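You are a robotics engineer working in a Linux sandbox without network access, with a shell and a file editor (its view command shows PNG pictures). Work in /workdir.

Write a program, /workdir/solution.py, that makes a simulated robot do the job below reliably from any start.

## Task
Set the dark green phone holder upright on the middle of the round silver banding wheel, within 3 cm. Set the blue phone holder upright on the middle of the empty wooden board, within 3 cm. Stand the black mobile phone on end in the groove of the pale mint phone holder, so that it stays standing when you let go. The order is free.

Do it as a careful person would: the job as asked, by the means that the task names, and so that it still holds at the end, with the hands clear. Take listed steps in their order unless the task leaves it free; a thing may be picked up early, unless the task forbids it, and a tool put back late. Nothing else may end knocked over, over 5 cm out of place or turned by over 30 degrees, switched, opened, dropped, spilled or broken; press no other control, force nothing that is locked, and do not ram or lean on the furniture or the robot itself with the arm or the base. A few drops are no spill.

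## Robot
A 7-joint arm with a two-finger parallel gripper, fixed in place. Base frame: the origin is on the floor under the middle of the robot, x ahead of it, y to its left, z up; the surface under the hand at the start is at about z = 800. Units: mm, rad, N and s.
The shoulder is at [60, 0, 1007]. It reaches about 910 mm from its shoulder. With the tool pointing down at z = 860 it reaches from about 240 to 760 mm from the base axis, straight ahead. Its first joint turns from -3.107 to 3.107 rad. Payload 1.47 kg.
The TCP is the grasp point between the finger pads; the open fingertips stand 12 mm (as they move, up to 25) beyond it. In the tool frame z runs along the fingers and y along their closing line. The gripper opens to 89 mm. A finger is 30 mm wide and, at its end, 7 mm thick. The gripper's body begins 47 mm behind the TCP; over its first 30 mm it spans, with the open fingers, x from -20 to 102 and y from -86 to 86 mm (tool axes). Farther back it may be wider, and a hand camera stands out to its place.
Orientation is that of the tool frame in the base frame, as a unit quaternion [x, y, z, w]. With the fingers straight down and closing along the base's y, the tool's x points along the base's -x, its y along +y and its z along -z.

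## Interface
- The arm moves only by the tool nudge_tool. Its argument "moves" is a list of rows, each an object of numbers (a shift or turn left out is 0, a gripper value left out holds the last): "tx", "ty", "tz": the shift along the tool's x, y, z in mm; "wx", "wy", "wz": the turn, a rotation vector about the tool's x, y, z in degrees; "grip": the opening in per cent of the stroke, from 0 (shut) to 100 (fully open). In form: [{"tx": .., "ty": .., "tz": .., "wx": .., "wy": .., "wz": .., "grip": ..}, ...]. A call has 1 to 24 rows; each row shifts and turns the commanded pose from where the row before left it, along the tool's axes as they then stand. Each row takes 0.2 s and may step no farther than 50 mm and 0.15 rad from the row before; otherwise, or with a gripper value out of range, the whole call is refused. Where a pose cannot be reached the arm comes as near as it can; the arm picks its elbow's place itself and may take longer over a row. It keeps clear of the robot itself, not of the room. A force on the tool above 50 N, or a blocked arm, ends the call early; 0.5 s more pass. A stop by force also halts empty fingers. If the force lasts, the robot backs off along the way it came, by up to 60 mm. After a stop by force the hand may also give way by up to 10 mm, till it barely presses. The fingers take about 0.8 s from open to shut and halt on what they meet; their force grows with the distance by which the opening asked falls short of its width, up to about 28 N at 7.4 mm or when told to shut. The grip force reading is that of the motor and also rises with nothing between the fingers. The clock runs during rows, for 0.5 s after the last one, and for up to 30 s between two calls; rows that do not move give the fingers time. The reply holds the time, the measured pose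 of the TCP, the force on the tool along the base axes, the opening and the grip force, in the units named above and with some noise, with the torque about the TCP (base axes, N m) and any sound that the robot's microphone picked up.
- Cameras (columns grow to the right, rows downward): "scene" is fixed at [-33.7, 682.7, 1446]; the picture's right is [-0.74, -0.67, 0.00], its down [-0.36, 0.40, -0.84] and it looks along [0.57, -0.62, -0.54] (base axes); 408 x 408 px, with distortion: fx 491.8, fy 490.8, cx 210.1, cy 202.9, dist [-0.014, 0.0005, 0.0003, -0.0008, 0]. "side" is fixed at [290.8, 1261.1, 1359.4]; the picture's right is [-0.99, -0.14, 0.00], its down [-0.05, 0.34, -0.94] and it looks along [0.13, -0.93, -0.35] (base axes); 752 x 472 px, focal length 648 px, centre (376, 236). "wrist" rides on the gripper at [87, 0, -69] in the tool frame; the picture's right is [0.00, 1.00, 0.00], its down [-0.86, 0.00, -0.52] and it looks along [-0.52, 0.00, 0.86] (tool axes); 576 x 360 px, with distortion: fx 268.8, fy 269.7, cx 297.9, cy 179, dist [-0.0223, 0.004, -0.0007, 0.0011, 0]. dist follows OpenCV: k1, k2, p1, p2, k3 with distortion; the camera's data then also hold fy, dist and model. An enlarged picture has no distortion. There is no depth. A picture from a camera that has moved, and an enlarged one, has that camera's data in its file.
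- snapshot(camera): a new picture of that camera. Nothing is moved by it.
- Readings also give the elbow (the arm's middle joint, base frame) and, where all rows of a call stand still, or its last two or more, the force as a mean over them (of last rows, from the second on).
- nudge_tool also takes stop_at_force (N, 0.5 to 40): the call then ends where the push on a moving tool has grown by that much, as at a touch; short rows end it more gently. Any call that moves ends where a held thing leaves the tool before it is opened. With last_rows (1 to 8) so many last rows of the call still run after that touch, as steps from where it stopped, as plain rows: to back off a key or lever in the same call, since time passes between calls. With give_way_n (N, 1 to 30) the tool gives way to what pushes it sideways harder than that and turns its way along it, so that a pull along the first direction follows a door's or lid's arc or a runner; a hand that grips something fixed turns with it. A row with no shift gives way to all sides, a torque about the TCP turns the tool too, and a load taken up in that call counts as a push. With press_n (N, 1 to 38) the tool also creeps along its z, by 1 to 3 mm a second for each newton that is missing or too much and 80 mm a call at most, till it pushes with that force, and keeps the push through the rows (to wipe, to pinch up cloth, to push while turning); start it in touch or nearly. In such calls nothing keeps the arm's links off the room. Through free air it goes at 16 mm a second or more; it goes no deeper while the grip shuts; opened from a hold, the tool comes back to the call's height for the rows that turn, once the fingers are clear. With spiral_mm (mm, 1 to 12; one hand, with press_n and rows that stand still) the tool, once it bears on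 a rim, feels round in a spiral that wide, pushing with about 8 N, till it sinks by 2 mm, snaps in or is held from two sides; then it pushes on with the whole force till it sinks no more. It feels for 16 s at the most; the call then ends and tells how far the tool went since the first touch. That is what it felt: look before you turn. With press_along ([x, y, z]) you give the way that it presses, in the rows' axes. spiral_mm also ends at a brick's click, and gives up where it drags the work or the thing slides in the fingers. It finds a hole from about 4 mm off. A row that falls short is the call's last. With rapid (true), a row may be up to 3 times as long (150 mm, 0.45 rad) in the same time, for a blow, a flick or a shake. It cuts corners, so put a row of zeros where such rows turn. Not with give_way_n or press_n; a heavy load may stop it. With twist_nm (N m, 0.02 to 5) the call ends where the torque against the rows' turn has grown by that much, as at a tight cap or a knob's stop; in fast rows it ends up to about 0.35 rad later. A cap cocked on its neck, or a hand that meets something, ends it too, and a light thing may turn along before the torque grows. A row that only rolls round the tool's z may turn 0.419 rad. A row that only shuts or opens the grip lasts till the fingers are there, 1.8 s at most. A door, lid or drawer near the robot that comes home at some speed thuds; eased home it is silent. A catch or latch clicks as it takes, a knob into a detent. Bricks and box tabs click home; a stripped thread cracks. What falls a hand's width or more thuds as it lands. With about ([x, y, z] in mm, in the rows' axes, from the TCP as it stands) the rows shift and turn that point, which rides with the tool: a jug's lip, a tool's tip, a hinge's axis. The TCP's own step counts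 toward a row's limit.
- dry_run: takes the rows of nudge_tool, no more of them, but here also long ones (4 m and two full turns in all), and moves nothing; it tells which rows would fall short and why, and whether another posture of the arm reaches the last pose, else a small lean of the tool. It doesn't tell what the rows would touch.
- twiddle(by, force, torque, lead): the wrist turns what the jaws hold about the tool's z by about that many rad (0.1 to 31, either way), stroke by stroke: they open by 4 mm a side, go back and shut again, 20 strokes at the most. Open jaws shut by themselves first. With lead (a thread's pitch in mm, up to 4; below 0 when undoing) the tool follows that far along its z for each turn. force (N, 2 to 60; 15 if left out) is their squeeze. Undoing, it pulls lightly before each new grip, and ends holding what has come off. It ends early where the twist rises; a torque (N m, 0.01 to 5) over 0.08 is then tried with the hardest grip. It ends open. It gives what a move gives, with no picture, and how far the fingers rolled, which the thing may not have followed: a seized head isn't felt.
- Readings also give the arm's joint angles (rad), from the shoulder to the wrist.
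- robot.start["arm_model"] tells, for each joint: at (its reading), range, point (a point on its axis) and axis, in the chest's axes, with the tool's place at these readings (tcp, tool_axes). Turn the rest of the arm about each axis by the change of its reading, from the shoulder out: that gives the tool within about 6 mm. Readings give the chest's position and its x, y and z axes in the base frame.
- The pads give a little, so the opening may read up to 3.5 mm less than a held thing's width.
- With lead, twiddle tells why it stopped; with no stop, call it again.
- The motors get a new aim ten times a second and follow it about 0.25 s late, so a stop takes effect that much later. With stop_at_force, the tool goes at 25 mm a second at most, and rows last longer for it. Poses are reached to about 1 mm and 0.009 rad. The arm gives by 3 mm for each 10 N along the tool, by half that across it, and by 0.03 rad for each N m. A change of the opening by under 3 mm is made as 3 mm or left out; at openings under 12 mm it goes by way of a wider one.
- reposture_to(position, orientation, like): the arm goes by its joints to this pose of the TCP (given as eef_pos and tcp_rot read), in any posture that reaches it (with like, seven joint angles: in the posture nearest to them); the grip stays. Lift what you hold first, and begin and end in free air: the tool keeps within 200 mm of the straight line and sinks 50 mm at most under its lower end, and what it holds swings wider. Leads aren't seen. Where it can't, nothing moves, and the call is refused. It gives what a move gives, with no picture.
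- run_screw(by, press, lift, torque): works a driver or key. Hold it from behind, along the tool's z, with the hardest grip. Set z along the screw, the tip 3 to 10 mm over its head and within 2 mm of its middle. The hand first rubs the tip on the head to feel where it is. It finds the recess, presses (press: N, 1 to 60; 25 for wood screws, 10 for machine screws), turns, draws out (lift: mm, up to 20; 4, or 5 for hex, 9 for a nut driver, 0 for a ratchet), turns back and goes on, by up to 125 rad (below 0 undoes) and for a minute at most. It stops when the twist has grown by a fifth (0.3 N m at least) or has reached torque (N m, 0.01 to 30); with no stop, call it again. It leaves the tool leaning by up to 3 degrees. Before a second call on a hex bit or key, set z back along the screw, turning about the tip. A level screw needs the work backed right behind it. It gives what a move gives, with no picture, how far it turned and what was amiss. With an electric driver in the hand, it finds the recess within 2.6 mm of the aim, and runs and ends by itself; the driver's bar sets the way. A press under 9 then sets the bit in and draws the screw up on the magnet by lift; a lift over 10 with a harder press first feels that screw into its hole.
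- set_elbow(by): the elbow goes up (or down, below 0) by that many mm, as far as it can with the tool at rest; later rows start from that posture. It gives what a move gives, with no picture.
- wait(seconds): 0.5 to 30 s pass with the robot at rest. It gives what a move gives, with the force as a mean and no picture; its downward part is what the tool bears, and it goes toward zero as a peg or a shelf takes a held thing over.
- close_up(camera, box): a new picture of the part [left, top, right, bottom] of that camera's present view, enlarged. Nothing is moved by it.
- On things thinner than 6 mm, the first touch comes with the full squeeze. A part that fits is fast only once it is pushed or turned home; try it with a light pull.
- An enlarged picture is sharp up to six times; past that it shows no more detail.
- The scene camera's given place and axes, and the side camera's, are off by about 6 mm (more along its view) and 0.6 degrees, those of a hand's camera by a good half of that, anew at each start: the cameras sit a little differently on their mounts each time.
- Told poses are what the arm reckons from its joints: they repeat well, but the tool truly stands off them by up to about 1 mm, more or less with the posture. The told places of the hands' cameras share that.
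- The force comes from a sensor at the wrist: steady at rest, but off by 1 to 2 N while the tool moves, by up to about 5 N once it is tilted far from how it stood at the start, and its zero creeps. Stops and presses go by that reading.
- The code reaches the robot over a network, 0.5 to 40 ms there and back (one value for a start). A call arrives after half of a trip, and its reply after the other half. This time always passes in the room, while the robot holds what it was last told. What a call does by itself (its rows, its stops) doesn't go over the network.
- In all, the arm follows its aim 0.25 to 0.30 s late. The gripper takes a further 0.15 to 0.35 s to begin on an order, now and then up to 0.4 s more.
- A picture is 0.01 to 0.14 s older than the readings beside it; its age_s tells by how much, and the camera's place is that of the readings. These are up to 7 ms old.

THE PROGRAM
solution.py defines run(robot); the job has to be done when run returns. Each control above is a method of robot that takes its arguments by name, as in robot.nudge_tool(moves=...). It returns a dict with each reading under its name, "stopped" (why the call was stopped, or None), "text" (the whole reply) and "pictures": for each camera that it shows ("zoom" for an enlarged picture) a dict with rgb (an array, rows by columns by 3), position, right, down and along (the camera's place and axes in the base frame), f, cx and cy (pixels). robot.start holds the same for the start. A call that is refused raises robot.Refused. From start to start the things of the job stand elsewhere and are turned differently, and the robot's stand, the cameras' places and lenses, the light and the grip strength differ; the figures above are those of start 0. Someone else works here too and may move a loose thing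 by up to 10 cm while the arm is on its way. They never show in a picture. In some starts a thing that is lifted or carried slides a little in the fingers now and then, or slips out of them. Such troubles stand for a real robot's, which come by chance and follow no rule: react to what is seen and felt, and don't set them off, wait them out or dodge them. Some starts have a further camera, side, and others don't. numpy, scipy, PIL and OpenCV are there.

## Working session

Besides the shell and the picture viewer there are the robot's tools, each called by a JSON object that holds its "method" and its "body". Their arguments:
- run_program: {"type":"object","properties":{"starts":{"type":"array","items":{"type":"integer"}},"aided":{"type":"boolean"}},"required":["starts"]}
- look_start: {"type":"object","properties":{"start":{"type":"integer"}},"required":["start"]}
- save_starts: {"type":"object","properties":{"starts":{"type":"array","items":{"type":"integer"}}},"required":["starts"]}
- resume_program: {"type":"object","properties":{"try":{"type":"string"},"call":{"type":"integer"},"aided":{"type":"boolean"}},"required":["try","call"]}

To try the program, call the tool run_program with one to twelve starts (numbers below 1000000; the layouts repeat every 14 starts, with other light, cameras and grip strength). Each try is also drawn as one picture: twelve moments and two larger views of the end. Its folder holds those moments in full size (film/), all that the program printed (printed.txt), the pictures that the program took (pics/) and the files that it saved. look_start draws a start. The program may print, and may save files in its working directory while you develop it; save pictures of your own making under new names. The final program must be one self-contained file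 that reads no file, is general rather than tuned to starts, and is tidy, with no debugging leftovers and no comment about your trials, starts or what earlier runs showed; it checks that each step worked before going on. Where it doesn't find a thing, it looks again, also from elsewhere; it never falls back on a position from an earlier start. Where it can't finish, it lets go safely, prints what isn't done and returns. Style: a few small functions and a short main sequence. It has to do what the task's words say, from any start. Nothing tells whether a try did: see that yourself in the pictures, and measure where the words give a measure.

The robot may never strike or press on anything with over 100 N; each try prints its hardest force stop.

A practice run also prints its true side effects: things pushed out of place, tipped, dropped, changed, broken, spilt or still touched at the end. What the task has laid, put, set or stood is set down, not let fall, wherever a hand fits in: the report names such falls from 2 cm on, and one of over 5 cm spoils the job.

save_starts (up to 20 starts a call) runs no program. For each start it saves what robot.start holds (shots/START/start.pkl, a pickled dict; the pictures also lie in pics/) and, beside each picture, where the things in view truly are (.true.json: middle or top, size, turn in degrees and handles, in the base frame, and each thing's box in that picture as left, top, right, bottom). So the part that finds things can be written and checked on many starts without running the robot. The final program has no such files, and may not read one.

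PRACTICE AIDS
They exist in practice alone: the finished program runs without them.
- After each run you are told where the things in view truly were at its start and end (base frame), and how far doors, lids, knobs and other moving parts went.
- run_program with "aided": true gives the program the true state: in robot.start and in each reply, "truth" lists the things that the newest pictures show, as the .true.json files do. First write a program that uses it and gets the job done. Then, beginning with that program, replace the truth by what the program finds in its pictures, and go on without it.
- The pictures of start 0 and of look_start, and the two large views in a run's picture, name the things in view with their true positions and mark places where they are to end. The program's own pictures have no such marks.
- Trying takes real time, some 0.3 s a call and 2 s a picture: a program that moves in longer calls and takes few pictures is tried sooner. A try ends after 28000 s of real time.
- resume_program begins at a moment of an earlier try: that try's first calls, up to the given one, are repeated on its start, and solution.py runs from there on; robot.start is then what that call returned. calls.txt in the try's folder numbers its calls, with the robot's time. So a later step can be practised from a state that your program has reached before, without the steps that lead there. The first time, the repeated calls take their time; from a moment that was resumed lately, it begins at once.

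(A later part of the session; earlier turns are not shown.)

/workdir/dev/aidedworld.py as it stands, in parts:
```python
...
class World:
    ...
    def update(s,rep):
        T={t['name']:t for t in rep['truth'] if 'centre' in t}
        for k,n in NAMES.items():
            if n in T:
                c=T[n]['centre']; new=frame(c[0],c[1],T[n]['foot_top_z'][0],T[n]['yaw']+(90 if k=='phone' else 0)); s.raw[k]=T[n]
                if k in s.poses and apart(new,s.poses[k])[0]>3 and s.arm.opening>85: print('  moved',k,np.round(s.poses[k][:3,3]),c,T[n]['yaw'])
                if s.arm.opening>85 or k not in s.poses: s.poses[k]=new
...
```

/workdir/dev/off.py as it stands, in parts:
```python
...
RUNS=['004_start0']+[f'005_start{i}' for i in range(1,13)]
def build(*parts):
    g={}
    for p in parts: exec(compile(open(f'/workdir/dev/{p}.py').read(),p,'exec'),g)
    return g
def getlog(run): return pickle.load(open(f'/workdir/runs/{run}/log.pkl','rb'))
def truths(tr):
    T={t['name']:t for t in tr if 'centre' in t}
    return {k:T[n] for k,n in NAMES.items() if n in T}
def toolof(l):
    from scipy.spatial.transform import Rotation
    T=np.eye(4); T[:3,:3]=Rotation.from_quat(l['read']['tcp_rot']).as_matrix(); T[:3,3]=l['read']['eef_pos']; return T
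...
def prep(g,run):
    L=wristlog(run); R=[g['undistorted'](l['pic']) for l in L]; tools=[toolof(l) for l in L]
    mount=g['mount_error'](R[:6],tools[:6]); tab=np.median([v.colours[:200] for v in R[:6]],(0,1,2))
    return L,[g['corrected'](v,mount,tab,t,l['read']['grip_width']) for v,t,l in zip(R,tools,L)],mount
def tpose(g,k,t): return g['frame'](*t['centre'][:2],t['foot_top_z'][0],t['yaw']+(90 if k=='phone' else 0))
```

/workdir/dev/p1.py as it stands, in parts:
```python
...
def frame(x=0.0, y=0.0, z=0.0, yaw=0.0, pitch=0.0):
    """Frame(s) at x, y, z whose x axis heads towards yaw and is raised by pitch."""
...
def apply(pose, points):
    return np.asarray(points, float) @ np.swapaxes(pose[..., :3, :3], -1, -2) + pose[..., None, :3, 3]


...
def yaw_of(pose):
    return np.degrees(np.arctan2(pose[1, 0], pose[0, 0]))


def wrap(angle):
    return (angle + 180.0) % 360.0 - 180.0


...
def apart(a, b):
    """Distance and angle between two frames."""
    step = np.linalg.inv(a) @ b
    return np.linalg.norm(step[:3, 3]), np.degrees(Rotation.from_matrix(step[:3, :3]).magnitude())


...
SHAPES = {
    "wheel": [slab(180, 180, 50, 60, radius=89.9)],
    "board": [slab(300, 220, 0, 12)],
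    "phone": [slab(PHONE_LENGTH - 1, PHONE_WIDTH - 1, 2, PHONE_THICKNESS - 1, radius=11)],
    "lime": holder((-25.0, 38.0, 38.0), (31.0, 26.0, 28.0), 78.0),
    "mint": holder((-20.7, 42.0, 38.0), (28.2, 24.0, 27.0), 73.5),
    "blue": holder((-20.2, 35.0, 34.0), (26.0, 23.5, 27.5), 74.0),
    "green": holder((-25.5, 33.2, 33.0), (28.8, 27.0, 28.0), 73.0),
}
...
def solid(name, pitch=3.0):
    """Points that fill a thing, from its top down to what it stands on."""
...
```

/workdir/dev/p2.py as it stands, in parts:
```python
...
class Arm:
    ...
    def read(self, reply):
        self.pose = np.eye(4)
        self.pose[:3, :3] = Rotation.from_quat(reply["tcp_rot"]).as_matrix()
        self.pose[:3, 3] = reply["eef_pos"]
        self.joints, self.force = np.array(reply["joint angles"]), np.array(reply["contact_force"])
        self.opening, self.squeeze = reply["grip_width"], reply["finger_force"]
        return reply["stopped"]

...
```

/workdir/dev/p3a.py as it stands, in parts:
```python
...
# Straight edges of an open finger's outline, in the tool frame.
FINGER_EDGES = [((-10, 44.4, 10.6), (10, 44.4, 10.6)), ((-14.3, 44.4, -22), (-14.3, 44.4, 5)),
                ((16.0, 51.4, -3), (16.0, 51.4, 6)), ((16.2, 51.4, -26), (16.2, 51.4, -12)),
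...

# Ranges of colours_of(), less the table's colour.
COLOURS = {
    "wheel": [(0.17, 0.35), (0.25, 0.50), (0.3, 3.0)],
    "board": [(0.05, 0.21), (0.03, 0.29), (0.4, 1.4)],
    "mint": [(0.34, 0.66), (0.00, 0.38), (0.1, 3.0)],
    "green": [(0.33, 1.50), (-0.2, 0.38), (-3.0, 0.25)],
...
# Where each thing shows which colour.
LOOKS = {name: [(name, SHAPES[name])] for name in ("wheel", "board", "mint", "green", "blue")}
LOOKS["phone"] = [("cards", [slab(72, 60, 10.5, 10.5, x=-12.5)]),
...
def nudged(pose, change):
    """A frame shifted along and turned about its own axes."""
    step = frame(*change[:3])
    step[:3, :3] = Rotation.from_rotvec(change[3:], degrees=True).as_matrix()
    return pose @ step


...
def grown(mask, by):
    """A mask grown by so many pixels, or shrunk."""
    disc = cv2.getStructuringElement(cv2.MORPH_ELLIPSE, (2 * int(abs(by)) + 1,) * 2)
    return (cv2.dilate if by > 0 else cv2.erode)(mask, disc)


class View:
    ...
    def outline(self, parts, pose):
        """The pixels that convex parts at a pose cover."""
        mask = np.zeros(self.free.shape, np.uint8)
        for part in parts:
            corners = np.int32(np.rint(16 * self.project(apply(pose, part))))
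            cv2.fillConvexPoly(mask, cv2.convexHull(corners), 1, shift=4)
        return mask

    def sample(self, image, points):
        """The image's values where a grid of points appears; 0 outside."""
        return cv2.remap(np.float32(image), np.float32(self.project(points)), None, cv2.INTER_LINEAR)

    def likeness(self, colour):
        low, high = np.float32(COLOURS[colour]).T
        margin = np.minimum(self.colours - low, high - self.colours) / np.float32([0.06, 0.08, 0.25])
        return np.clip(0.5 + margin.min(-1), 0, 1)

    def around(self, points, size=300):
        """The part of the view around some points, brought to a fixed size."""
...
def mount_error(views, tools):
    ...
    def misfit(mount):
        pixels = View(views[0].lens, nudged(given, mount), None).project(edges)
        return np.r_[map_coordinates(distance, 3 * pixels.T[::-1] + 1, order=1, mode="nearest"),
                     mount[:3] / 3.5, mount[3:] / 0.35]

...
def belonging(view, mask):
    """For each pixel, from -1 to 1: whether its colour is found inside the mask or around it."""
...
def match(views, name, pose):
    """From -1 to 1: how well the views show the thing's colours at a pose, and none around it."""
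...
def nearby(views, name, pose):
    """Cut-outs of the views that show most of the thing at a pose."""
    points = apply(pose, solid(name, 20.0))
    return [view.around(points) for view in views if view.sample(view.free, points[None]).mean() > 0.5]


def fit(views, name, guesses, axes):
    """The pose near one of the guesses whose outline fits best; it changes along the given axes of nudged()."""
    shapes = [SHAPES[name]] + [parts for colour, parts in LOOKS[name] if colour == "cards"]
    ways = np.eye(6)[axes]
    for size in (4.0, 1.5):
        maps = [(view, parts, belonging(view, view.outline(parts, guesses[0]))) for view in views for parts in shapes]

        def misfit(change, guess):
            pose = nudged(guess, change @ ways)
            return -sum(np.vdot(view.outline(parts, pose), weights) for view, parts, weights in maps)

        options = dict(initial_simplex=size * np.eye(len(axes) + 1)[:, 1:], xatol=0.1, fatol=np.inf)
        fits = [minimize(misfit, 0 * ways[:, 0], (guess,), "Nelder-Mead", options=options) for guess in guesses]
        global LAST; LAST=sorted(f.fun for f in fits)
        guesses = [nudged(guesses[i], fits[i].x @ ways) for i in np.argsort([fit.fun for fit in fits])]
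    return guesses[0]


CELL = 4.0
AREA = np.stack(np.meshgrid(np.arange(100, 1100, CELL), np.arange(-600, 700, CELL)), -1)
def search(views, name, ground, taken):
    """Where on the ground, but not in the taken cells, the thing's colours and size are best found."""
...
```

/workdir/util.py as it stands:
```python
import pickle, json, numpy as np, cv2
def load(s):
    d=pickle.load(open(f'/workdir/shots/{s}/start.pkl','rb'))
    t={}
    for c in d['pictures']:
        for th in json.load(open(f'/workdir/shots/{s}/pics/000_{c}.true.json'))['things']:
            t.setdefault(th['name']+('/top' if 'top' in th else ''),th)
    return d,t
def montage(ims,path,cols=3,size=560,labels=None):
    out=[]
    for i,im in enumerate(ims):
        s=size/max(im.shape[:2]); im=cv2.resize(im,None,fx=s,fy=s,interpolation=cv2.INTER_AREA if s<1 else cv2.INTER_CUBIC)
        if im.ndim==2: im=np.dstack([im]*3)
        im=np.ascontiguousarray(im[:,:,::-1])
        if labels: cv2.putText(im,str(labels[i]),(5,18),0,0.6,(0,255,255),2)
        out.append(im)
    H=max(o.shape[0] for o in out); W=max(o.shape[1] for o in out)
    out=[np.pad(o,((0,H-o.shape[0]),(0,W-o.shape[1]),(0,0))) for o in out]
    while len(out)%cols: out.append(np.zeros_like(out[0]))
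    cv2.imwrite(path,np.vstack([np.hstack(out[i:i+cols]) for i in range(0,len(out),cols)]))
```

```bash
cd /workdir && python3 - <<'E'
import re
s=open('dev/p3a.py').read()
a=s.index('FINGER_EDGES = '); b=s.index('# Ranges of colours_of')
s=s[:a]+'''FINGER_EDGES = [((-10, 44.4, 10.3), (10, 44.4, 10.1)), ((-14.1, 44.4, -22), (-14.1, 44.4, 5)),
                ((15.5, 51.4, -3), (15.4, 51.4, 6)), ((17.2, 51.4, -26), (16.9, 51.4, -12)),
                ((14.7, 47.5, 10.5), (14.7, 50.5, 10.5))]

'''+s[b:]
s=s.replace('mount[3:] / 0.35]','mount[3:] / 0.12]')
open('dev/p3a.py','w').write(s)
E
cat > /tmp/a.py <<'E'
import sys; sys.path.insert(0,'/workdir/dev')
from off import *
g=build('p1','p2','p3a'); globals().update(g)
np.set_printoptions(precision=1)
rng=np.random.default_rng(0); S={}
for r in RUNS[1:]:
    L,V,mount=prep(g,r)
    for i,(l,v) in enumerate(zip(L,V)):
        if l['read']['grip_width']<88: continue
        for k,t in truths(l['truth']).items():
            if k in('lime',) or t.get('tilt',0): continue
            tp=tpose(g,k,t); pts=apply(tp,solid(k,20.))
            vis=v.sample(v.free,pts[None]).mean()
            if vis<0.8 or (v.pose[2,3]>1150 and rng.random()>0.15): continue
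            P=tp@frame(*rng.uniform(-3,3,2),0,rng.uniform(-3,3))
            cut=nearby([v],k,P); turns=(0,90,180,270) if k in('mint','green','blue') else (0,)
            Q=fit(cut,k,[P@frame(yaw=a) for a in turns],[0,1] if k=='wheel' else [0,1,5])
            E=np.linalg.inv(tp)@Q; e=yaw_of(E) if k!='wheel' else 0; m=match(cut,k,Q)
            LA=np.array(g['LAST']); S.setdefault((k,'far' if v.pose[2,3]>1150 else 'near'),[]).append([*E[:2,3],e,m,1-LA[1]/LA[0] if len(LA)>1 else 0])
            if np.abs(E[:2,3]).max()>2.5 or abs(e)>3 or m<0.5: print(r,i,k,'z',v.pose[2,3].round(),'d',np.linalg.norm(v.pose[:3,3]-tp[:3,3]).round(),round(vis,2),E[:2,3],round(e,1),round(m,2),LA/LA[0]*100)
np.set_printoptions(precision=2)
for k,v in sorted(S.items()): v=np.array(v); print(k,len(v),'med',np.median(v,0),'mad',1.5*np.median(np.abs(v-np.median(v,0)),0),'min',v[:,3:].min(0))
E
time python3 /tmp/a.py
```

```text
005_start1 44 blue z 958.0 d 442.0 1.0 [-0.9  5.2] 1.0 0.46 [100.   81.1  80.8  79.8]
005_start1 44 board z 958.0 d 446.0 0.81 [  4.1 -13.5] -0.2 0.74 [100.]
005_start1 49 mint z 982.0 d 183.0 0.9 [ 0.7 -0.2] -0.8 0.1 [100.   94.5  89.3  88.2]
005_start1 50 mint z 1017.0 d 226.0 1.0 [0.6 0. ] -0.1 0.22 [100.   90.   86.9  86.6]
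005_start2 20 mint z 986.0 d 186.0 0.89 [ 0.5 -0.7] -1.7 0.12 [100.   96.   91.1  91.1]
005_start2 21 mint z 1020.0 d 229.0 1.0 [ 0.1 -0.7] -0.0 0.2 [100.   90.9  87.2  86.7]
005_start2 26 mint z 1228.0 d 448.0 0.97 [ 0.6 -2.5] 1.3 0.26 [100.   93.   93.   91.3]
005_start3 28 mint z 986.0 d 187.0 0.88 [1. 0.] 0.4 0.03 [100.   93.9  88.3  87.8]
005_start3 29 mint z 1021.0 d 230.0 1.0 [1.2 0.1] 0.3 0.18 [100.   90.5  86.4  85.9]
005_start3 33 mint z 1229.0 d 454.0 1.0 [0.5 1.4] -0.1 0.2 [100.   92.1  91.8  89.8]
005_start4 57 mint z 987.0 d 188.0 0.88 [ 0.5 -0.2] -1.2 0.11 [100.   93.7  91.1  90.5]
005_start4 58 mint z 1022.0 d 230.0 1.0 [0.2 0.6] 0.3 0.19 [100.   89.5  86.5  85.8]
005_start5 13 board z 1013.0 d 221.0 0.84 [2.6 0.1] -0.9 0.79 [100.]
005_start5 29 mint z 1224.0 d 458.0 1.0 [-0.7 -3.3] -0.0 0.87 [100.   88.5  87.7  87.3]
005_start5 38 mint z 983.0 d 183.0 0.88 [ 0.6 -0.4] -1.2 0.1 [100.   97.   92.9  92.7]
005_start5 39 mint z 1018.0 d 226.0 1.0 [ 0.4 -0.3] -0.2 0.22 [100.   90.6  87.   86.2]
005_start6 20 mint z 986.0 d 187.0 0.87 [-0.2 -0.9] -0.2 0.11 [100.   93.   90.6  90.3]
005_start6 21 mint z 1021.0 d 229.0 1.0 [-0.3  0. ] 0.4 0.18 [100.   90.6  87.4  87.2]
005_start6 24 blue z 1228.0 d 516.0 1.0 [-0.5  2.6] 179.0 0.93 [100.   99.1  89.4  89.1]
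005_start7 5 wheel z 1228.0 d 537.0 0.88 [ 5.1 -1.1] 0 0.93 [100.]
005_start7 20 mint z 982.0 d 182.0 0.89 [-0.3 -0.6] -2.1 0.09 [100.   92.5  89.9  89.1]
005_start7 21 mint z 1017.0 d 226.0 1.0 [ 0.7 -0.5] -0.6 0.25 [100.   90.4  86.2  85.6]
005_start7 26 mint z 1224.0 d 450.0 0.84 [ 0.7 -0.8] -1.3 0.26 [100.   97.2  97.2  94. ]
005_start7 27 wheel z 1229.0 d 537.0 0.89 [ 5.1 -1.1] 0 0.58 [100.]
005_start8 20 mint z 983.0 d 184.0 0.86 [ 0.  -0.5] -0.5 0.08 [100.   94.4  90.2  89.9]
005_start8 21 mint z 1018.0 d 226.0 1.0 [-0.3 -0. ] -0.7 0.23 [100.   91.1  87.1  86.8]
005_start9 20 mint z 979.0 d 179.0 0.89 [0.8 0.2] -0.4 0.12 [100.   96.1  90.8  89.9]
005_start9 21 mint z 1013.0 d 221.0 1.0 [0.4 0.5] -0.6 0.21 [100.   90.3  86.5  86.4]
005_start10 1 board z 1224.0 d 488.0 0.95 [-4.3  0.9] -1.0 0.89 [100.]
005_start10 20 mint z 987.0 d 187.0 0.84 [0.5 0.1] -0.6 0.06 [100.   93.4  90.9  90.4]
005_start10 21 mint z 1022.0 d 230.0 1.0 [ 0.5 -0.3] -0.0 0.17 [100.   90.9  86.9  86.5]
005_start11 13 phone z 1054.0 d 501.0 0.9 [ 2.3 -2.7] 0.7 0.84 [100.]
005_start11 20 mint z 987.0 d 187.0 0.86 [ 0.6 -0. ] -0.6 0.13 [100.   91.5  90.2  89.4]
005_start11 21 mint z 1021.0 d 229.0 1.0 [ 0.2 -0.6] 0.1 0.22 [100.   90.2  86.3  85.9]
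005_start12 13 wheel z 1230.0 d 536.0 0.89 [2.6 0.1] 0 0.92 [100.]
005_start12 28 mint z 983.0 d 184.0 0.88 [ 0.7 -0.6] -0.4 0.13 [100.   93.7  89.   88.7]
005_start12 29 mint z 1018.0 d 228.0 1.0 [ 0.4 -0.3] -0.4 0.26 [100.   90.4  86.3  86.2]
('blue', 'far') 11 med [0.17 1.07 0.17 0.88 0.05] mad [0.95 1.33 0.95 0.07 0.02] min [0.76 0.01]
('blue', 'near') 28 med [-0.07  0.01  0.22  0.9   0.06] mad [0.94 1.18 0.36 0.04 0.01] min [0.46 0.03]
('board', 'far') 10 med [-0.93  0.92  0.09  0.95  0.  ] mad [1.03 0.41 0.55 0.02 0.  ] min [0.8 0. ]
('board', 'near') 6 med [-0.32  0.16  0.01  0.8   0.  ] mad [1.45 1.79 0.42 0.04 0.  ] min [0.74 0.  ]
('green', 'far') 9 med [-0.33  0.5  -0.13  0.73  0.02] mad [0.9  0.77 0.44 0.03 0.01] min [0.61 0.01]
('green', 'near') 27 med [-0.49  0.05 -0.1   0.76  0.04] mad [1.21 0.81 0.28 0.11 0.02] min [0.58 0.02]
('mint', 'far') 11 med [ 0.41 -1.47 -0.1   0.85  0.07] mad [0.27 1.1  0.1  0.13 0.02] min [0.2  0.03]
('mint', 'near') 42 med [ 0.41 -0.27 -0.21  0.23  0.08] mad [0.42 0.51 0.29 0.21 0.02] min [0.03 0.03]
('phone', 'far') 8 med [-0.05  0.25 -0.15  0.85  0.  ] mad [1.86 0.39 0.2  0.02 0.  ] min [0.81 0.  ]
('phone', 'near') 26 med [ 0.02 -0.15  0.01  0.81  0.  ] mad [1.3  1.21 0.36 0.02 0.  ] min [0.75 0.  ]
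('wheel', 'far') 7 med [ 1.97 -1.05  0.    0.71  0.  ] mad [1.59 0.41 0.   0.2  0.  ] min [0.58 0.  ]
('wheel', 'near') 11 med [-0.21  0.39  0.    0.67  0.  ] mad [0.58 1.32 0.   0.01 0.  ] min [0.64 0.  ]
real	0m20.900s
user	0m20.975s
sys	0m1.164s
```

```bash
cd /workdir && python3 - <<'E'
s=open('dev/p3a.py').read()
s=s.replace('''def fit(views, name, guesses, axes):
    """The pose near one of the guesses whose outline fits best; it changes along the given axes of nudged()."""''','''def fit(views, name, guesses, axes, pivot=np.eye(4)):
    """The pose near one of the guesses whose outline fits best; it changes along the pivot's given axes."""''')
s=s.replace('''    ways = np.eye(6)[axes]
''','''    ways, back = np.eye(6)[axes], np.linalg.inv(pivot)
''')
s=s.replace("pose = nudged(guess, change @ ways)","pose = nudged(guess @ pivot, change @ ways) @ back")
s=s.replace("guesses = [nudged(guesses[i], fits[i].x @ ways) for","guesses = [nudged(guesses[i] @ pivot, fits[i].x @ ways) @ back for")
open('dev/p3a.py','w').write(s)
E
cat > /tmp/a.py <<'E'
import sys; sys.path.insert(0,'/workdir/dev')
from off import *
g=build('p1','p2','p3a'); globals().update(g)
np.set_printoptions(precision=1)
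ims=[];lab=[]
for r in RUNS[1:]:
    L,V,mount=prep(g,r); C=getlog(r)['calls']; o=''
    last=None
    for i,(l,v) in enumerate(zip(L,V)):
        if l['read']['grip_width']>88 or l['read']['grip_width']<20: continue
        # the call that shut the fingers
        c=[c for c in C if c['n']<l['n'] and c['kw'].get('moves')==[{'grip':0.0}]][-1]
        T0=toolof(dict(read=c['rep'])); tr=truths(c['rep']['truth']); k=min([k for k in tr if k in('green','blue','phone')],key=lambda k:np.linalg.norm(np.array(tr[k]['centre'])-T0[:3,3]))
        held=np.linalg.inv(tpose(g,k,tr[k]))@T0; tool=toolof(l); P=tool@np.linalg.inv(held)
        cut=[v.around(apply(P,solid(k,20.)))]
        m0=match(cut,k,P)
        Q=fit(cut,k,[P],[0,2,4],held); m=match(cut,k,Q)
        t=truths(l['truth']).get(k)
        if t is None: continue
        h=(t['size'][2])/2; cen=apply(Q,[[0,0,h]])[0]; err=tool[:3,:3].T@(cen-t['centre']); tilt=np.degrees(np.arccos(Q[2,2]))
        d=apart(P@held,Q@held)
        o+=f"\n  {i} {k} m {m0:.2f}->{m:.2f} slide {d[0]:.1f}/{d[1]:.1f} err{err} tilt {tilt:.1f} vs {t['tilt']}" if (np.abs(err).max()>1.6 or abs(tilt-t['tilt'])>2.5 or m<0.5 or d[0]>4) else ''
        if (np.abs(err).max()>2.5 or m<0.5 or abs(tilt-t['tilt'])>3.5):
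            im=cv2.undistort(l['pic']['rgb'],v.lens,l['pic']['dist'])
            for X,col in((P,(255,0,0)),(Q,(255,255,0))): cv2.drawContours(im,cv2.findContours(v.outline(SHAPES[k],X),0,1)[0],-1,col,1)
            ims.append(im); lab.append(f'{r[9:]}/{i}')
    print(r,o)
montage(ims[:12],'/tmp/m.png',3,576,lab)
E
time python3 /tmp/a.py
```

```text
005_start1 
  7 green m 0.06->-0.02 slide 39.2/67.0 err[-18.6  -1.8 -44. ] tilt 67.0 vs 0
  15 green m 0.08->-0.12 slide 42.3/76.5 err[-19.8   1.2 -32.1] tilt 76.9 vs 0
  23 green m -0.08->-0.49 slide 39.7/74.2 err[-44.8  -3.8 -47.8] tilt 74.1 vs 0
  31 blue m 0.24->0.59 slide 12.4/1.1 err[-4.2 -0.7 -8.3] tilt 1.1 vs 3
  32 blue m -0.11->0.01 slide 20.7/1.6 err[ -8.   48.6 -48.3] tilt 1.8 vs 1
  40 blue m 0.82->0.81 slide 0.9/4.1 err[ 0.5 -0.2 -0.1] tilt 4.0 vs 1
  41 blue m 0.75->0.74 slide 3.3/0.5 err[-0.8 -0.5  2.9] tilt 0.5 vs 3
  45 phone m 0.81->0.82 slide 2.5/1.2 err[-2.3 -0.1  2.2] tilt 1.5 vs 1
005_start2 
  8 green m 0.90->0.92 slide 1.6/0.7 err[-0.8  0.3  2. ] tilt 0.7 vs 0
005_start3 
  7 green m 0.78->0.79 slide 2.0/1.1 err[-0.6  0.3  1.8] tilt 1.1 vs 0
  8 green m 0.85->0.87 slide 5.3/2.6 err[-2.2 -0.1  4. ] tilt 2.7 vs 0
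  20 blue m 0.89->0.92 slide 3.3/0.0 err[-2.9 -0.4  2.2] tilt 0.1 vs 0
005_start4 
  16 green m 0.90->0.90 slide 1.2/1.4 err[-1.  -0.2  1.7] tilt 1.8 vs 0
  19 blue m 0.60->0.90 slide 28.1/0.2 err[-1.5 -0.4 -1. ] tilt 0.2 vs 0
  20 blue m 0.61->0.89 slide 30.8/3.1 err[-3.8 -0.8  0.9] tilt 2.7 vs 0
  21 blue m 0.62->0.87 slide 29.3/4.2 err[-4.1 -0.6  0.7] tilt 3.9 vs 2
  29 blue m 0.66->0.94 slide 8.0/13.2 err[-3.7  0.2 -0.2] tilt 13.2 vs 12
  30 blue m 0.61->0.86 slide 7.6/12.5 err[-3.3  0.8  0. ] tilt 12.4 vs 12
  34 phone m 0.74->0.79 slide 4.0/5.0 err[-2.1  0.2  1.3] tilt 4.7 vs 4
  44 phone m 0.25->0.21 slide 6.9/1.1 err[-16.5  -0.2 -38.5] tilt 0.9 vs 0
  55 phone m 0.76->0.80 slide 5.9/5.4 err[-1.   1.2  0.7] tilt 81.0 vs 81
  56 phone m 0.74->0.78 slide 4.9/6.6 err[-0.9  1.3  0.1] tilt 63.6 vs 64
005_start5 
  7 green m 0.89->0.92 slide 2.4/0.3 err[-1.4 -0.7  1.7] tilt 0.1 vs 0
  8 green m 0.91->0.95 slide 2.7/1.7 err[-1.6 -0.   2.4] tilt 1.4 vs 2
  12 blue m 0.91->0.93 slide 2.4/2.0 err[-1.2 -0.6  1.5] tilt 2.5 vs 0
  16 phone m 0.21->0.79 slide 39.4/1.8 err[ 1.9 -0.4 -2.1] tilt 1.4 vs 0
  25 phone m 0.24->0.82 slide 34.9/0.9 err[ 2.  -0.3 -0.8] tilt 0.8 vs 0
005_start6 
  8 green m 0.89->0.90 slide 3.6/2.1 err[-1.8  1.   3.1] tilt 2.3 vs 1
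  11 blue m 0.86->0.88 slide 2.3/3.4 err[-2.   0.1 -0.6] tilt 3.3 vs 0
  12 blue m 0.88->0.89 slide 1.5/3.2 err[-1.4  1.2  0.1] tilt 3.4 vs 0
005_start7 
  7 green m 0.78->0.82 slide 3.0/0.1 err[-2.3 -0.3  2.5] tilt 0.2 vs 0
  8 green m 0.81->0.86 slide 4.7/1.2 err[-2.6  0.   3.5] tilt 1.1 vs 0
  11 blue m 0.90->0.91 slide 1.7/1.7 err[-1.8 -0.  -0.3] tilt 1.6 vs 0
005_start8 
  7 green m 0.86->0.87 slide 2.6/0.0 err[-0.9 -0.1  2.7] tilt 0.1 vs 0
  8 green m 0.90->0.91 slide 2.4/0.1 err[ 0.3 -0.6  3. ] tilt 0.7 vs 1
  12 blue m 0.90->0.93 slide 2.3/0.6 err[-1.   0.6  0.5] tilt 1.0 vs 4
005_start9 
  7 green m 0.84->0.86 slide 1.8/0.4 err[-1.8 -0.3  1.2] tilt 0.2 vs 0
  8 green m 0.83->0.86 slide 1.7/0.2 err[-1.  -0.2  1.9] tilt 0.5 vs 0
  17 phone m 0.85->0.85 slide 1.2/0.7 err[-1.9  0.5  2. ] tilt 0.8 vs 1
005_start10 
  7 green m 0.72->0.75 slide 3.3/0.8 err[-2.4  0.6  2. ] tilt 1.4 vs 1
  8 green m 0.81->0.85 slide 4.0/0.2 err[-2.2  0.2  3.8] tilt 0.8 vs 1
  13 blue m 0.36->0.83 slide 94.1/0.7 err[-2.  -0.7  3.8] tilt 0.6 vs 0
  14 blue m 0.00->-0.03 slide 15.9/17.2 err[372.1 125.9 108.9] tilt 28.2 vs 0
  15 blue m -0.05->-0.07 slide 26.7/17.5 err[-388.4 -199.1   13.6] tilt 39.4 vs 0
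005_start11 
  7 green m 0.80->0.81 slide 4.6/1.6 err[-3.3 -0.3  3.3] tilt 1.7 vs 1
  8 green m 0.79->0.80 slide 4.2/0.3 err[-2.7 -0.2  3.4] tilt 0.7 vs 0
  11 blue m 0.89->0.90 slide 3.2/1.7 err[-3.   1.3  2.3] tilt 1.8 vs 1
  12 blue m 0.83->0.85 slide 4.3/3.5 err[-3.4 -0.1  2.2] tilt 3.4 vs 0
  16 phone m 0.79->0.82 slide 1.8/0.5 err[-2.   0.4  0.4] tilt 0.5 vs 0
005_start12 
  15 green m 0.87->0.90 slide 2.7/0.3 err[-1.   0.1  2.8] tilt 0.2 vs 0
  16 green m 0.89->0.91 slide 2.3/1.4 err[-1.  -0.1  2.6] tilt 2.0 vs 1
  19 blue m 0.83->0.85 slide 1.9/0.4 err[-1.7 -0.3  0.6] tilt 0.4 vs 0
  20 blue m 0.84->0.87 slide 3.1/1.3 err[-1.8 -0.   1.9] tilt 1.5 vs 0
real	0m19.006s
user	0m18.975s
sys	0m1.419s
```

View /tmp/m.png

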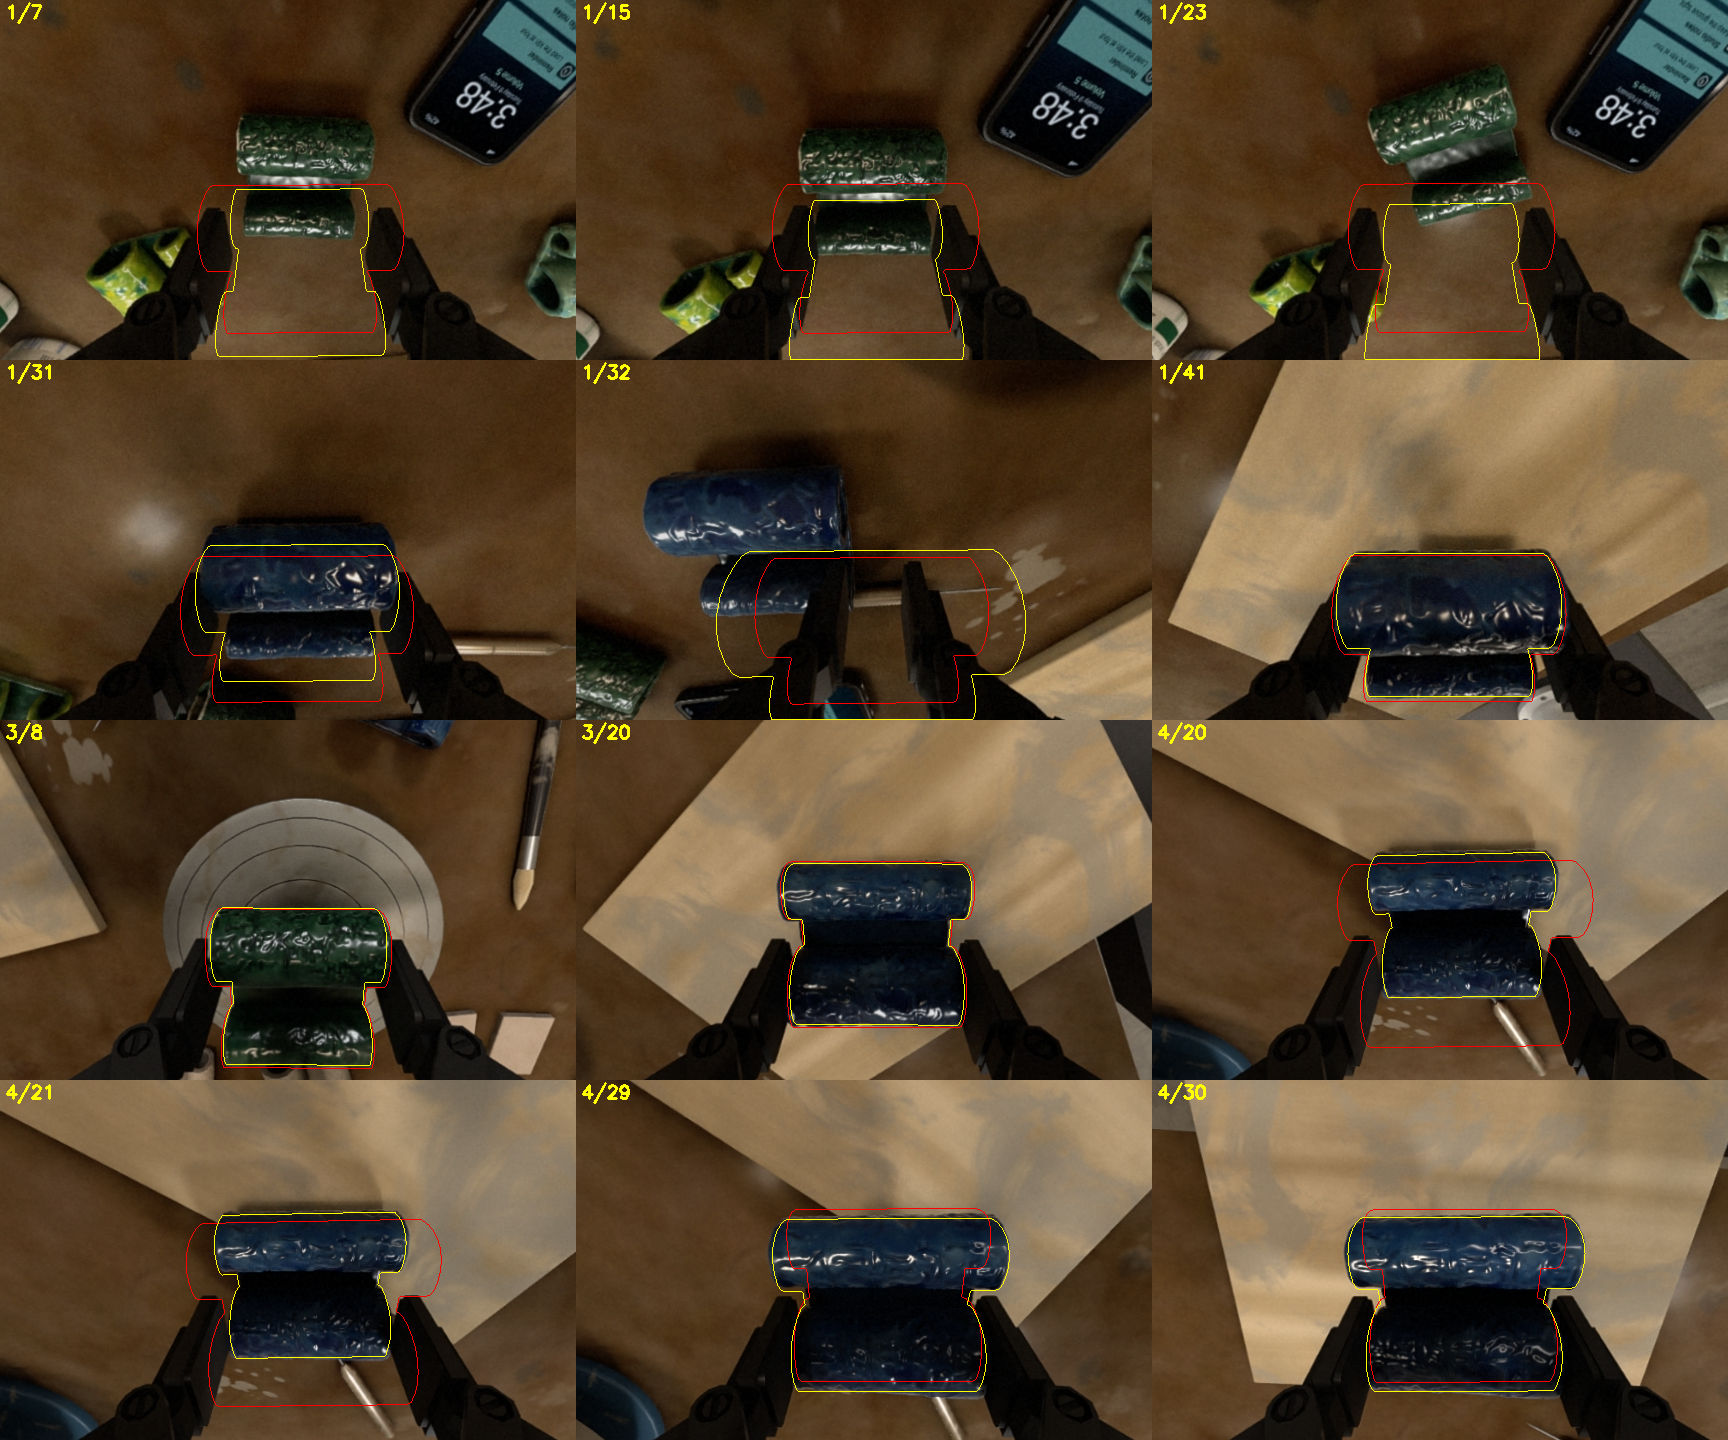

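```bash
cd /workdir && python3 - <<'E'
s=open('dev/p3a.py').read()
a=s.index('def fit('); b=s.index('CELL = 4.0')
s=s[:a]+'''def fit(views, name, guesses, axes, pivot=np.eye(4)):
    """The pose near one of the guesses whose outline fits best; it changes along the pivot's given axes."""
    ways, back = np.eye(6)[axes], np.linalg.inv(pivot)

    def improved(guess, maps, size):
        def moved(change):
            return nudged(guess @ pivot, change @ ways) @ back

        def misfit(change):
            return -sum(np.vdot(view.outline(parts, moved(change)), weights) for view, parts, weights in maps)

        options = {"initial_simplex": size * np.eye(len(axes) + 1)[:, 1:], "xatol": size / 20, "fatol": np.inf}
        result = minimize(misfit, np.zeros(len(axes)), method="Nelder-Mead", options=options)
        return result.fun, moved(result.x)

    maps = [(view, parts, (view.likeness(colour) - 0.35) * view.free) for view in views for colour, parts in LOOKS[name]]
    guesses = [improved(guess, maps, 6.0)[1] for guess in guesses]
    shapes = [SHAPES[name]] + [parts for colour, parts in LOOKS[name] if colour == "cards"]
    for size in (3.0, 1.5):
        maps = [(view, parts, belonging(view, view.outline(parts, guesses[0]))) for view in views for parts in shapes]
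        guesses = [pose for _, pose in sorted((improved(guess, maps, size) for guess in guesses), key=lambda f: f[0])][:2]
    return guesses[0]


'''+s[b:]
s=s.replace('''    "wheel": [(0.17''','''    "table": [(-0.25, 0.13), (-0.5, 0.28), (-3.0, 0.4)],
    "wheel": [(0.17''')
s+='''

def clutter(views, poses, table):
    """Points that fill whatever else stands on the table: each cell is as high as where the views agree best."""
    images = []
    for view in views:
        known = np.max([grown(view.outline(SHAPES[name], pose), 3) for name, pose in poses.items()], 0)
        images.append(np.dstack([view.colours * [2, 1, 1], (1 - view.likeness("table")) * (1 - known)]))
    levels, spreads, filled = np.arange(2.0, 130.0, 5.0), [], []
    for level in levels:
        points = np.dstack([AREA, np.full(AREA.shape[:2], table + level)])
        seen = np.array([view.sample(view.free, points) > 0.99 for view in views])[..., None]
        values = np.array([view.sample(image, points) for view, image in zip(views, images)])
        count = np.maximum(seen.sum(0), 1)
        deviation = np.abs(values - (values * seen).sum(0) / count) * seen
        spread = np.where(count[..., 0] > 1, deviation.sum((0, 3)) / np.maximum(count[..., 0] - 1, 1), 1.0)
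        spreads.append(cv2.GaussianBlur(np.minimum(spread, 1.0), (0, 0), 2.5) + level / 2000)
        filled.append(np.where(seen, values, 1)[..., 3].min(0) * (count[..., 0] > 1) > 0.5)
    best = np.argmin(spreads, 0)
    heights = np.take_along_axis(np.array(filled), best[None], 0)[0] * (levels[best] + 4)
    return cv2.medianBlur(np.float32(heights), 3)
'''
open('dev/p3a.py','w').write(s)
s=open('dev/p1.py').read()
s=s.replace("(26.0, 23.5, 27.5), 74.0)","(26.0, 23.5, 27.5), 73.2)").replace("(28.8, 27.0, 28.0), 73.0)","(28.8, 27.0, 28.0), 71.6)")
open('dev/p1.py','w').write(s)
E
cat > /tmp/c.py <<'E'
import sys; sys.path.insert(0,'/workdir/dev')
from off import *
g=build('p1','p2','p3a'); globals().update(g)
ims=[]
for r in [RUNS[i] for i in map(int,sys.argv[1:])]:
    L,V,mount=prep(g,r); T={}
    for l in L[:6]: T.update(truths(l['truth']))
    poses={k:tpose(g,k,t) for k,t in T.items() if k!='lime'}
    t0=time.time(); H=clutter(V[:6],poses,800.); print(time.time()-t0)
    im=cv2.applyColorMap(np.uint8(np.clip(H*2,0,255)),cv2.COLORMAP_TURBO)[:,:,::-1].copy(); im[H==0]=0
    im=cv2.resize(im,None,fx=2.4,fy=2.4,interpolation=0)
    all_={}
    for l in L[:6]:
        for t in l['truth']:
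            if 'centre' in t and 'size' in t: all_[t['name']]=t
    for t in all_.values():
        c=apply(frame(*t['centre'][:2],0,t['yaw']),[[a*t['size'][0]/2,b*t['size'][1]/2,0] for a,b in((1,1),(1,-1),(-1,-1),(-1,1))])[:,:2]
        cv2.polylines(im,[np.int32((c-[98,-602])/4*2.4)],True,(255,255,255),1)
    ims.append(im)
montage(ims,'/tmp/m.png',3,780)
E
python3 /tmp/c.py 0 4 7
```

```text
2.1950485706329346
1.8929946422576904
1.8468642234802246
```

View /tmp/m.png

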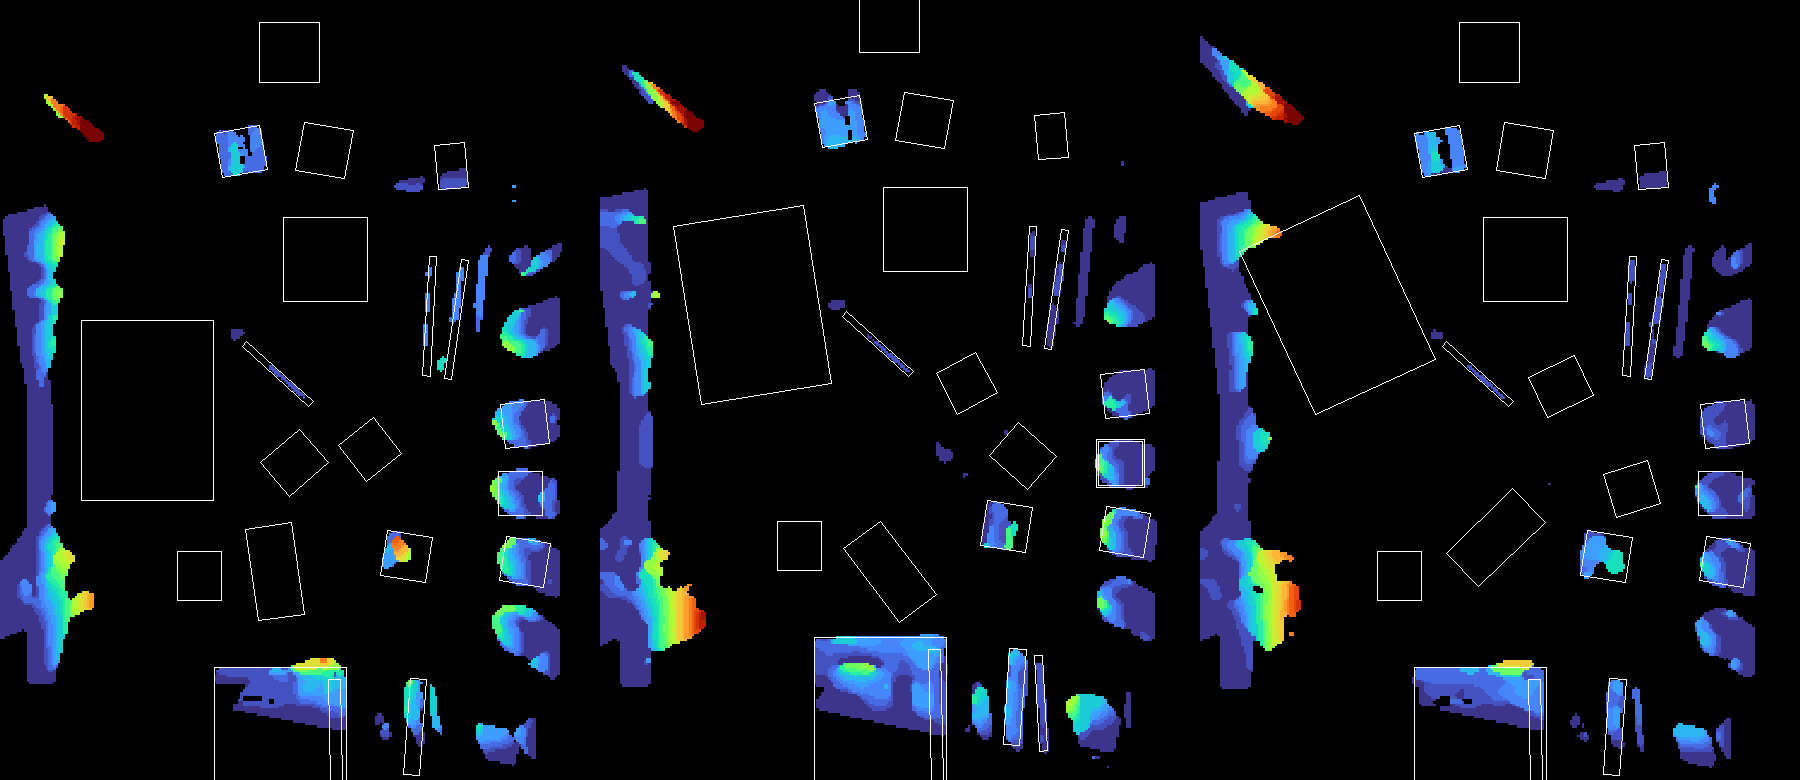

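```bash
cd /workdir && python3 - <<'E'
s=open('dev/p3a.py').read()
a=s.index("    best = np.argmin(spreads, 0)")
s=s[:a]+'''    agreed = cv2.dilate(levels[np.argmin(spreads, 0)] * filled[1], np.ones((7, 7))) + 5
    heights = np.minimum(agreed, 5.0 * np.cumprod(filled[1:], 0).sum(0) + 5) * filled[1]
    return heights
'''
s=s.replace('''    "mint": [(0.34''','''    "lime": [(0.20, 1.20), (-3.0, -0.05), (0.0, 3.0)],
    "mint": [(0.34''').replace('("wheel", "board", "mint", "green", "blue")}','("wheel", "board", "lime", "mint", "green", "blue")}')
open('dev/p3a.py','w').write(s)
E
sed -i "s/poses={k:tpose(g,k,t) for k,t in T.items() if k!='lime'}/poses={k:tpose(g,k,t) for k,t in T.items()}/" /tmp/c.py; python3 /tmp/c.py 1 5 9
cat > /tmp/a.py <<'E'
import sys; sys.path.insert(0,'/workdir/dev')
from off import *
g=build('p1','p2','p3a'); globals().update(g)
np.set_printoptions(precision=1)
for r in RUNS:
    L,V,mount=prep(g,r); T={}
    for l in L[:6]: T.update(truths(l['truth']))
    o=r[4:].ljust(8); t0=time.time()
    for k in ('wheel','board','phone','mint','green','blue','lime'):
        P=search(V[:6],k,np.full(AREA.shape[:2],800.),np.zeros(AREA.shape[:2],bool))
        cut=nearby(V[:6],k,P); turns=(0,90,180,270) if k in('mint','green','blue','lime') else (0,)
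        Q=fit(cut,k,[P@frame(yaw=a) for a in turns],[0,1] if k=='wheel' else [0,1,5])
        tp=tpose(g,k,T[k]); e=wrap(yaw_of(Q)-yaw_of(tp)); e=0 if k=='wheel' else (e+90)%180-90 if k=='board' else e
        o+=f" |{k[:2]} {match(cut,k,Q):.2f} {Q[0,3]-tp[0,3]:4.1f} {Q[1,3]-tp[1,3]:4.1f} {e:3.0f}"
    print(o,round(time.time()-t0,1))
print(T['lime'])
E
python3 /tmp/a.py
```

```text
1.8315212726593018
1.8605690002441406
1.8281738758087158
start0   |wh 0.94  1.2  0.0   0 |bo 0.95 -2.0 -1.2   0 |ph 0.87  2.4 -0.7   1 |mi 0.86  2.4 -0.3  -0 |gr 0.78  1.7  0.5   1 |bl 0.93  1.0 -0.5   0 |li 0.65  1.8 -0.1 -177 3.3
start1   |wh 0.94 -1.4 -1.0   0 |bo 0.93 -1.6  0.9  -0 |ph 0.80 -1.2 -0.6  -0 |mi 0.86 -1.1 -0.2  -0 |gr 0.74 -0.5 -0.4   0 |bl 0.93 -1.7  0.1  -0 |li 0.66  0.6  1.4 -178 3.3
start2   |wh 0.92 -0.9  1.1   0 |bo 0.96 -0.6  1.6   0 |ph 0.81 -1.6  0.6   0 |mi 0.85 -2.2  1.9  -0 |gr 0.84 -0.2  1.2  -0 |bl 0.91 -1.1  1.1  -0 |li 0.64 -0.1  2.0 -177 3.5
start3   |wh 0.96  0.5  0.4   0 |bo 0.90  1.0 -0.6  -0 |ph 0.85  1.1  0.3   0 |mi 0.85  0.8  1.7   0 |gr 0.76  1.6  0.5  -0 |bl 0.92  1.7  1.0   1 |li 0.66  2.7  1.4 -178 3.5
start4   |wh 0.96 -0.8 -0.7   0 |bo 0.96 -1.4  1.2   0 |ph 0.86  0.0 -0.5  -0 |mi 0.78 -0.1 -0.6  -0 |gr 0.84 -0.6  1.2   1 |bl 0.86  0.5  0.7   1 |li 0.64  0.6  2.5 -178 2.9
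start5   |wh 0.97 -2.1 -0.5   0 |bo 0.93 -2.6  1.1  -0 |ph 0.84 -2.9  0.1   0 |mi 0.81 -3.4  1.1  -0 |gr 0.74 -1.4  1.1  -1 |bl 0.89 -1.6  0.5   1 |li 0.66  0.6  2.8 -178 3.4
start6   |wh 0.98  1.5  1.4   0 |bo 0.89 -0.2  1.4  -0 |ph 0.88  1.0  1.8   0 |mi 0.84  1.1  2.6  -0 |gr 0.75  2.5  1.6  -1 |bl 0.92  3.5  1.2   0 |li 0.62  3.4  2.0 -177 3.4
start7   |wh 0.93 -1.1  0.1   0 |bo 0.90 -3.0 -0.7  -0 |ph 0.86 -0.9  0.0   0 |mi 0.86 -1.7  0.1  -0 |gr 0.73 -2.0  0.4   0 |bl 0.90 -2.0  0.8   0 |li 0.64 -0.9  1.4 -177 3.2
start8   |wh 0.97 -0.1  0.3   0 |bo 0.92  0.4  0.6   0 |ph 0.81  0.6  0.6  -0 |mi 0.88 -1.1  1.3  -0 |gr 0.69 -0.0  0.6   0 |bl 0.95  0.3  1.8   1 |li 0.67  1.9  2.1 -178 3.2
start9   |wh 0.94 -1.0 -1.8   0 |bo 0.94 -1.9 -1.8   0 |ph 0.85 -0.1 -1.9  -0 |mi 0.85 -0.3 -1.7  -0 |gr 0.72 -1.7 -1.3  -0 |bl 0.89 -1.4 -0.5   0 |li 0.64 -0.4 -0.5 -177 2.9
start10  |wh 0.98 -0.6 -1.0   0 |bo 0.90 -2.6  1.2  -1 |ph 0.80 -1.3  1.1   0 |mi 0.77 -0.7  1.3  -0 |gr 0.70 -1.4  1.7  -0 |bl 0.88 -0.7  0.8   0 |li 0.69  0.0  1.7 -180 3.0
start11  |wh 0.88 -1.5 -0.7   0 |bo 0.96 -1.2  1.6   0 |ph 0.83 -0.9  0.8   0 |mi 0.85 -1.1  0.6  -0 |gr 0.74 -0.8 -0.4  -0 |bl 0.91 -1.7 -2.4   0 |li 0.64  0.2 -1.5 -179 3.1
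start12  |wh 0.94 -1.0  0.4   0 |bo 0.95 -0.3  0.4  -0 |ph 0.81 -0.2 -0.0   0 |mi 0.89 -0.7  1.1  -0 |gr 0.88 -0.5  1.0  -0 |bl 0.94 -0.6  0.3  -0 |li 0.68  0.5  1.9 -177 3.1
{'name': 'lime green phone holder', 'centre': [775.0, 325.0, 820.0], 'size': [76.0, 76.0, 41.0], 'yaw': -171.0, 'tilt': 0, 'foot_top_z': [800.0, 841.0]}
```

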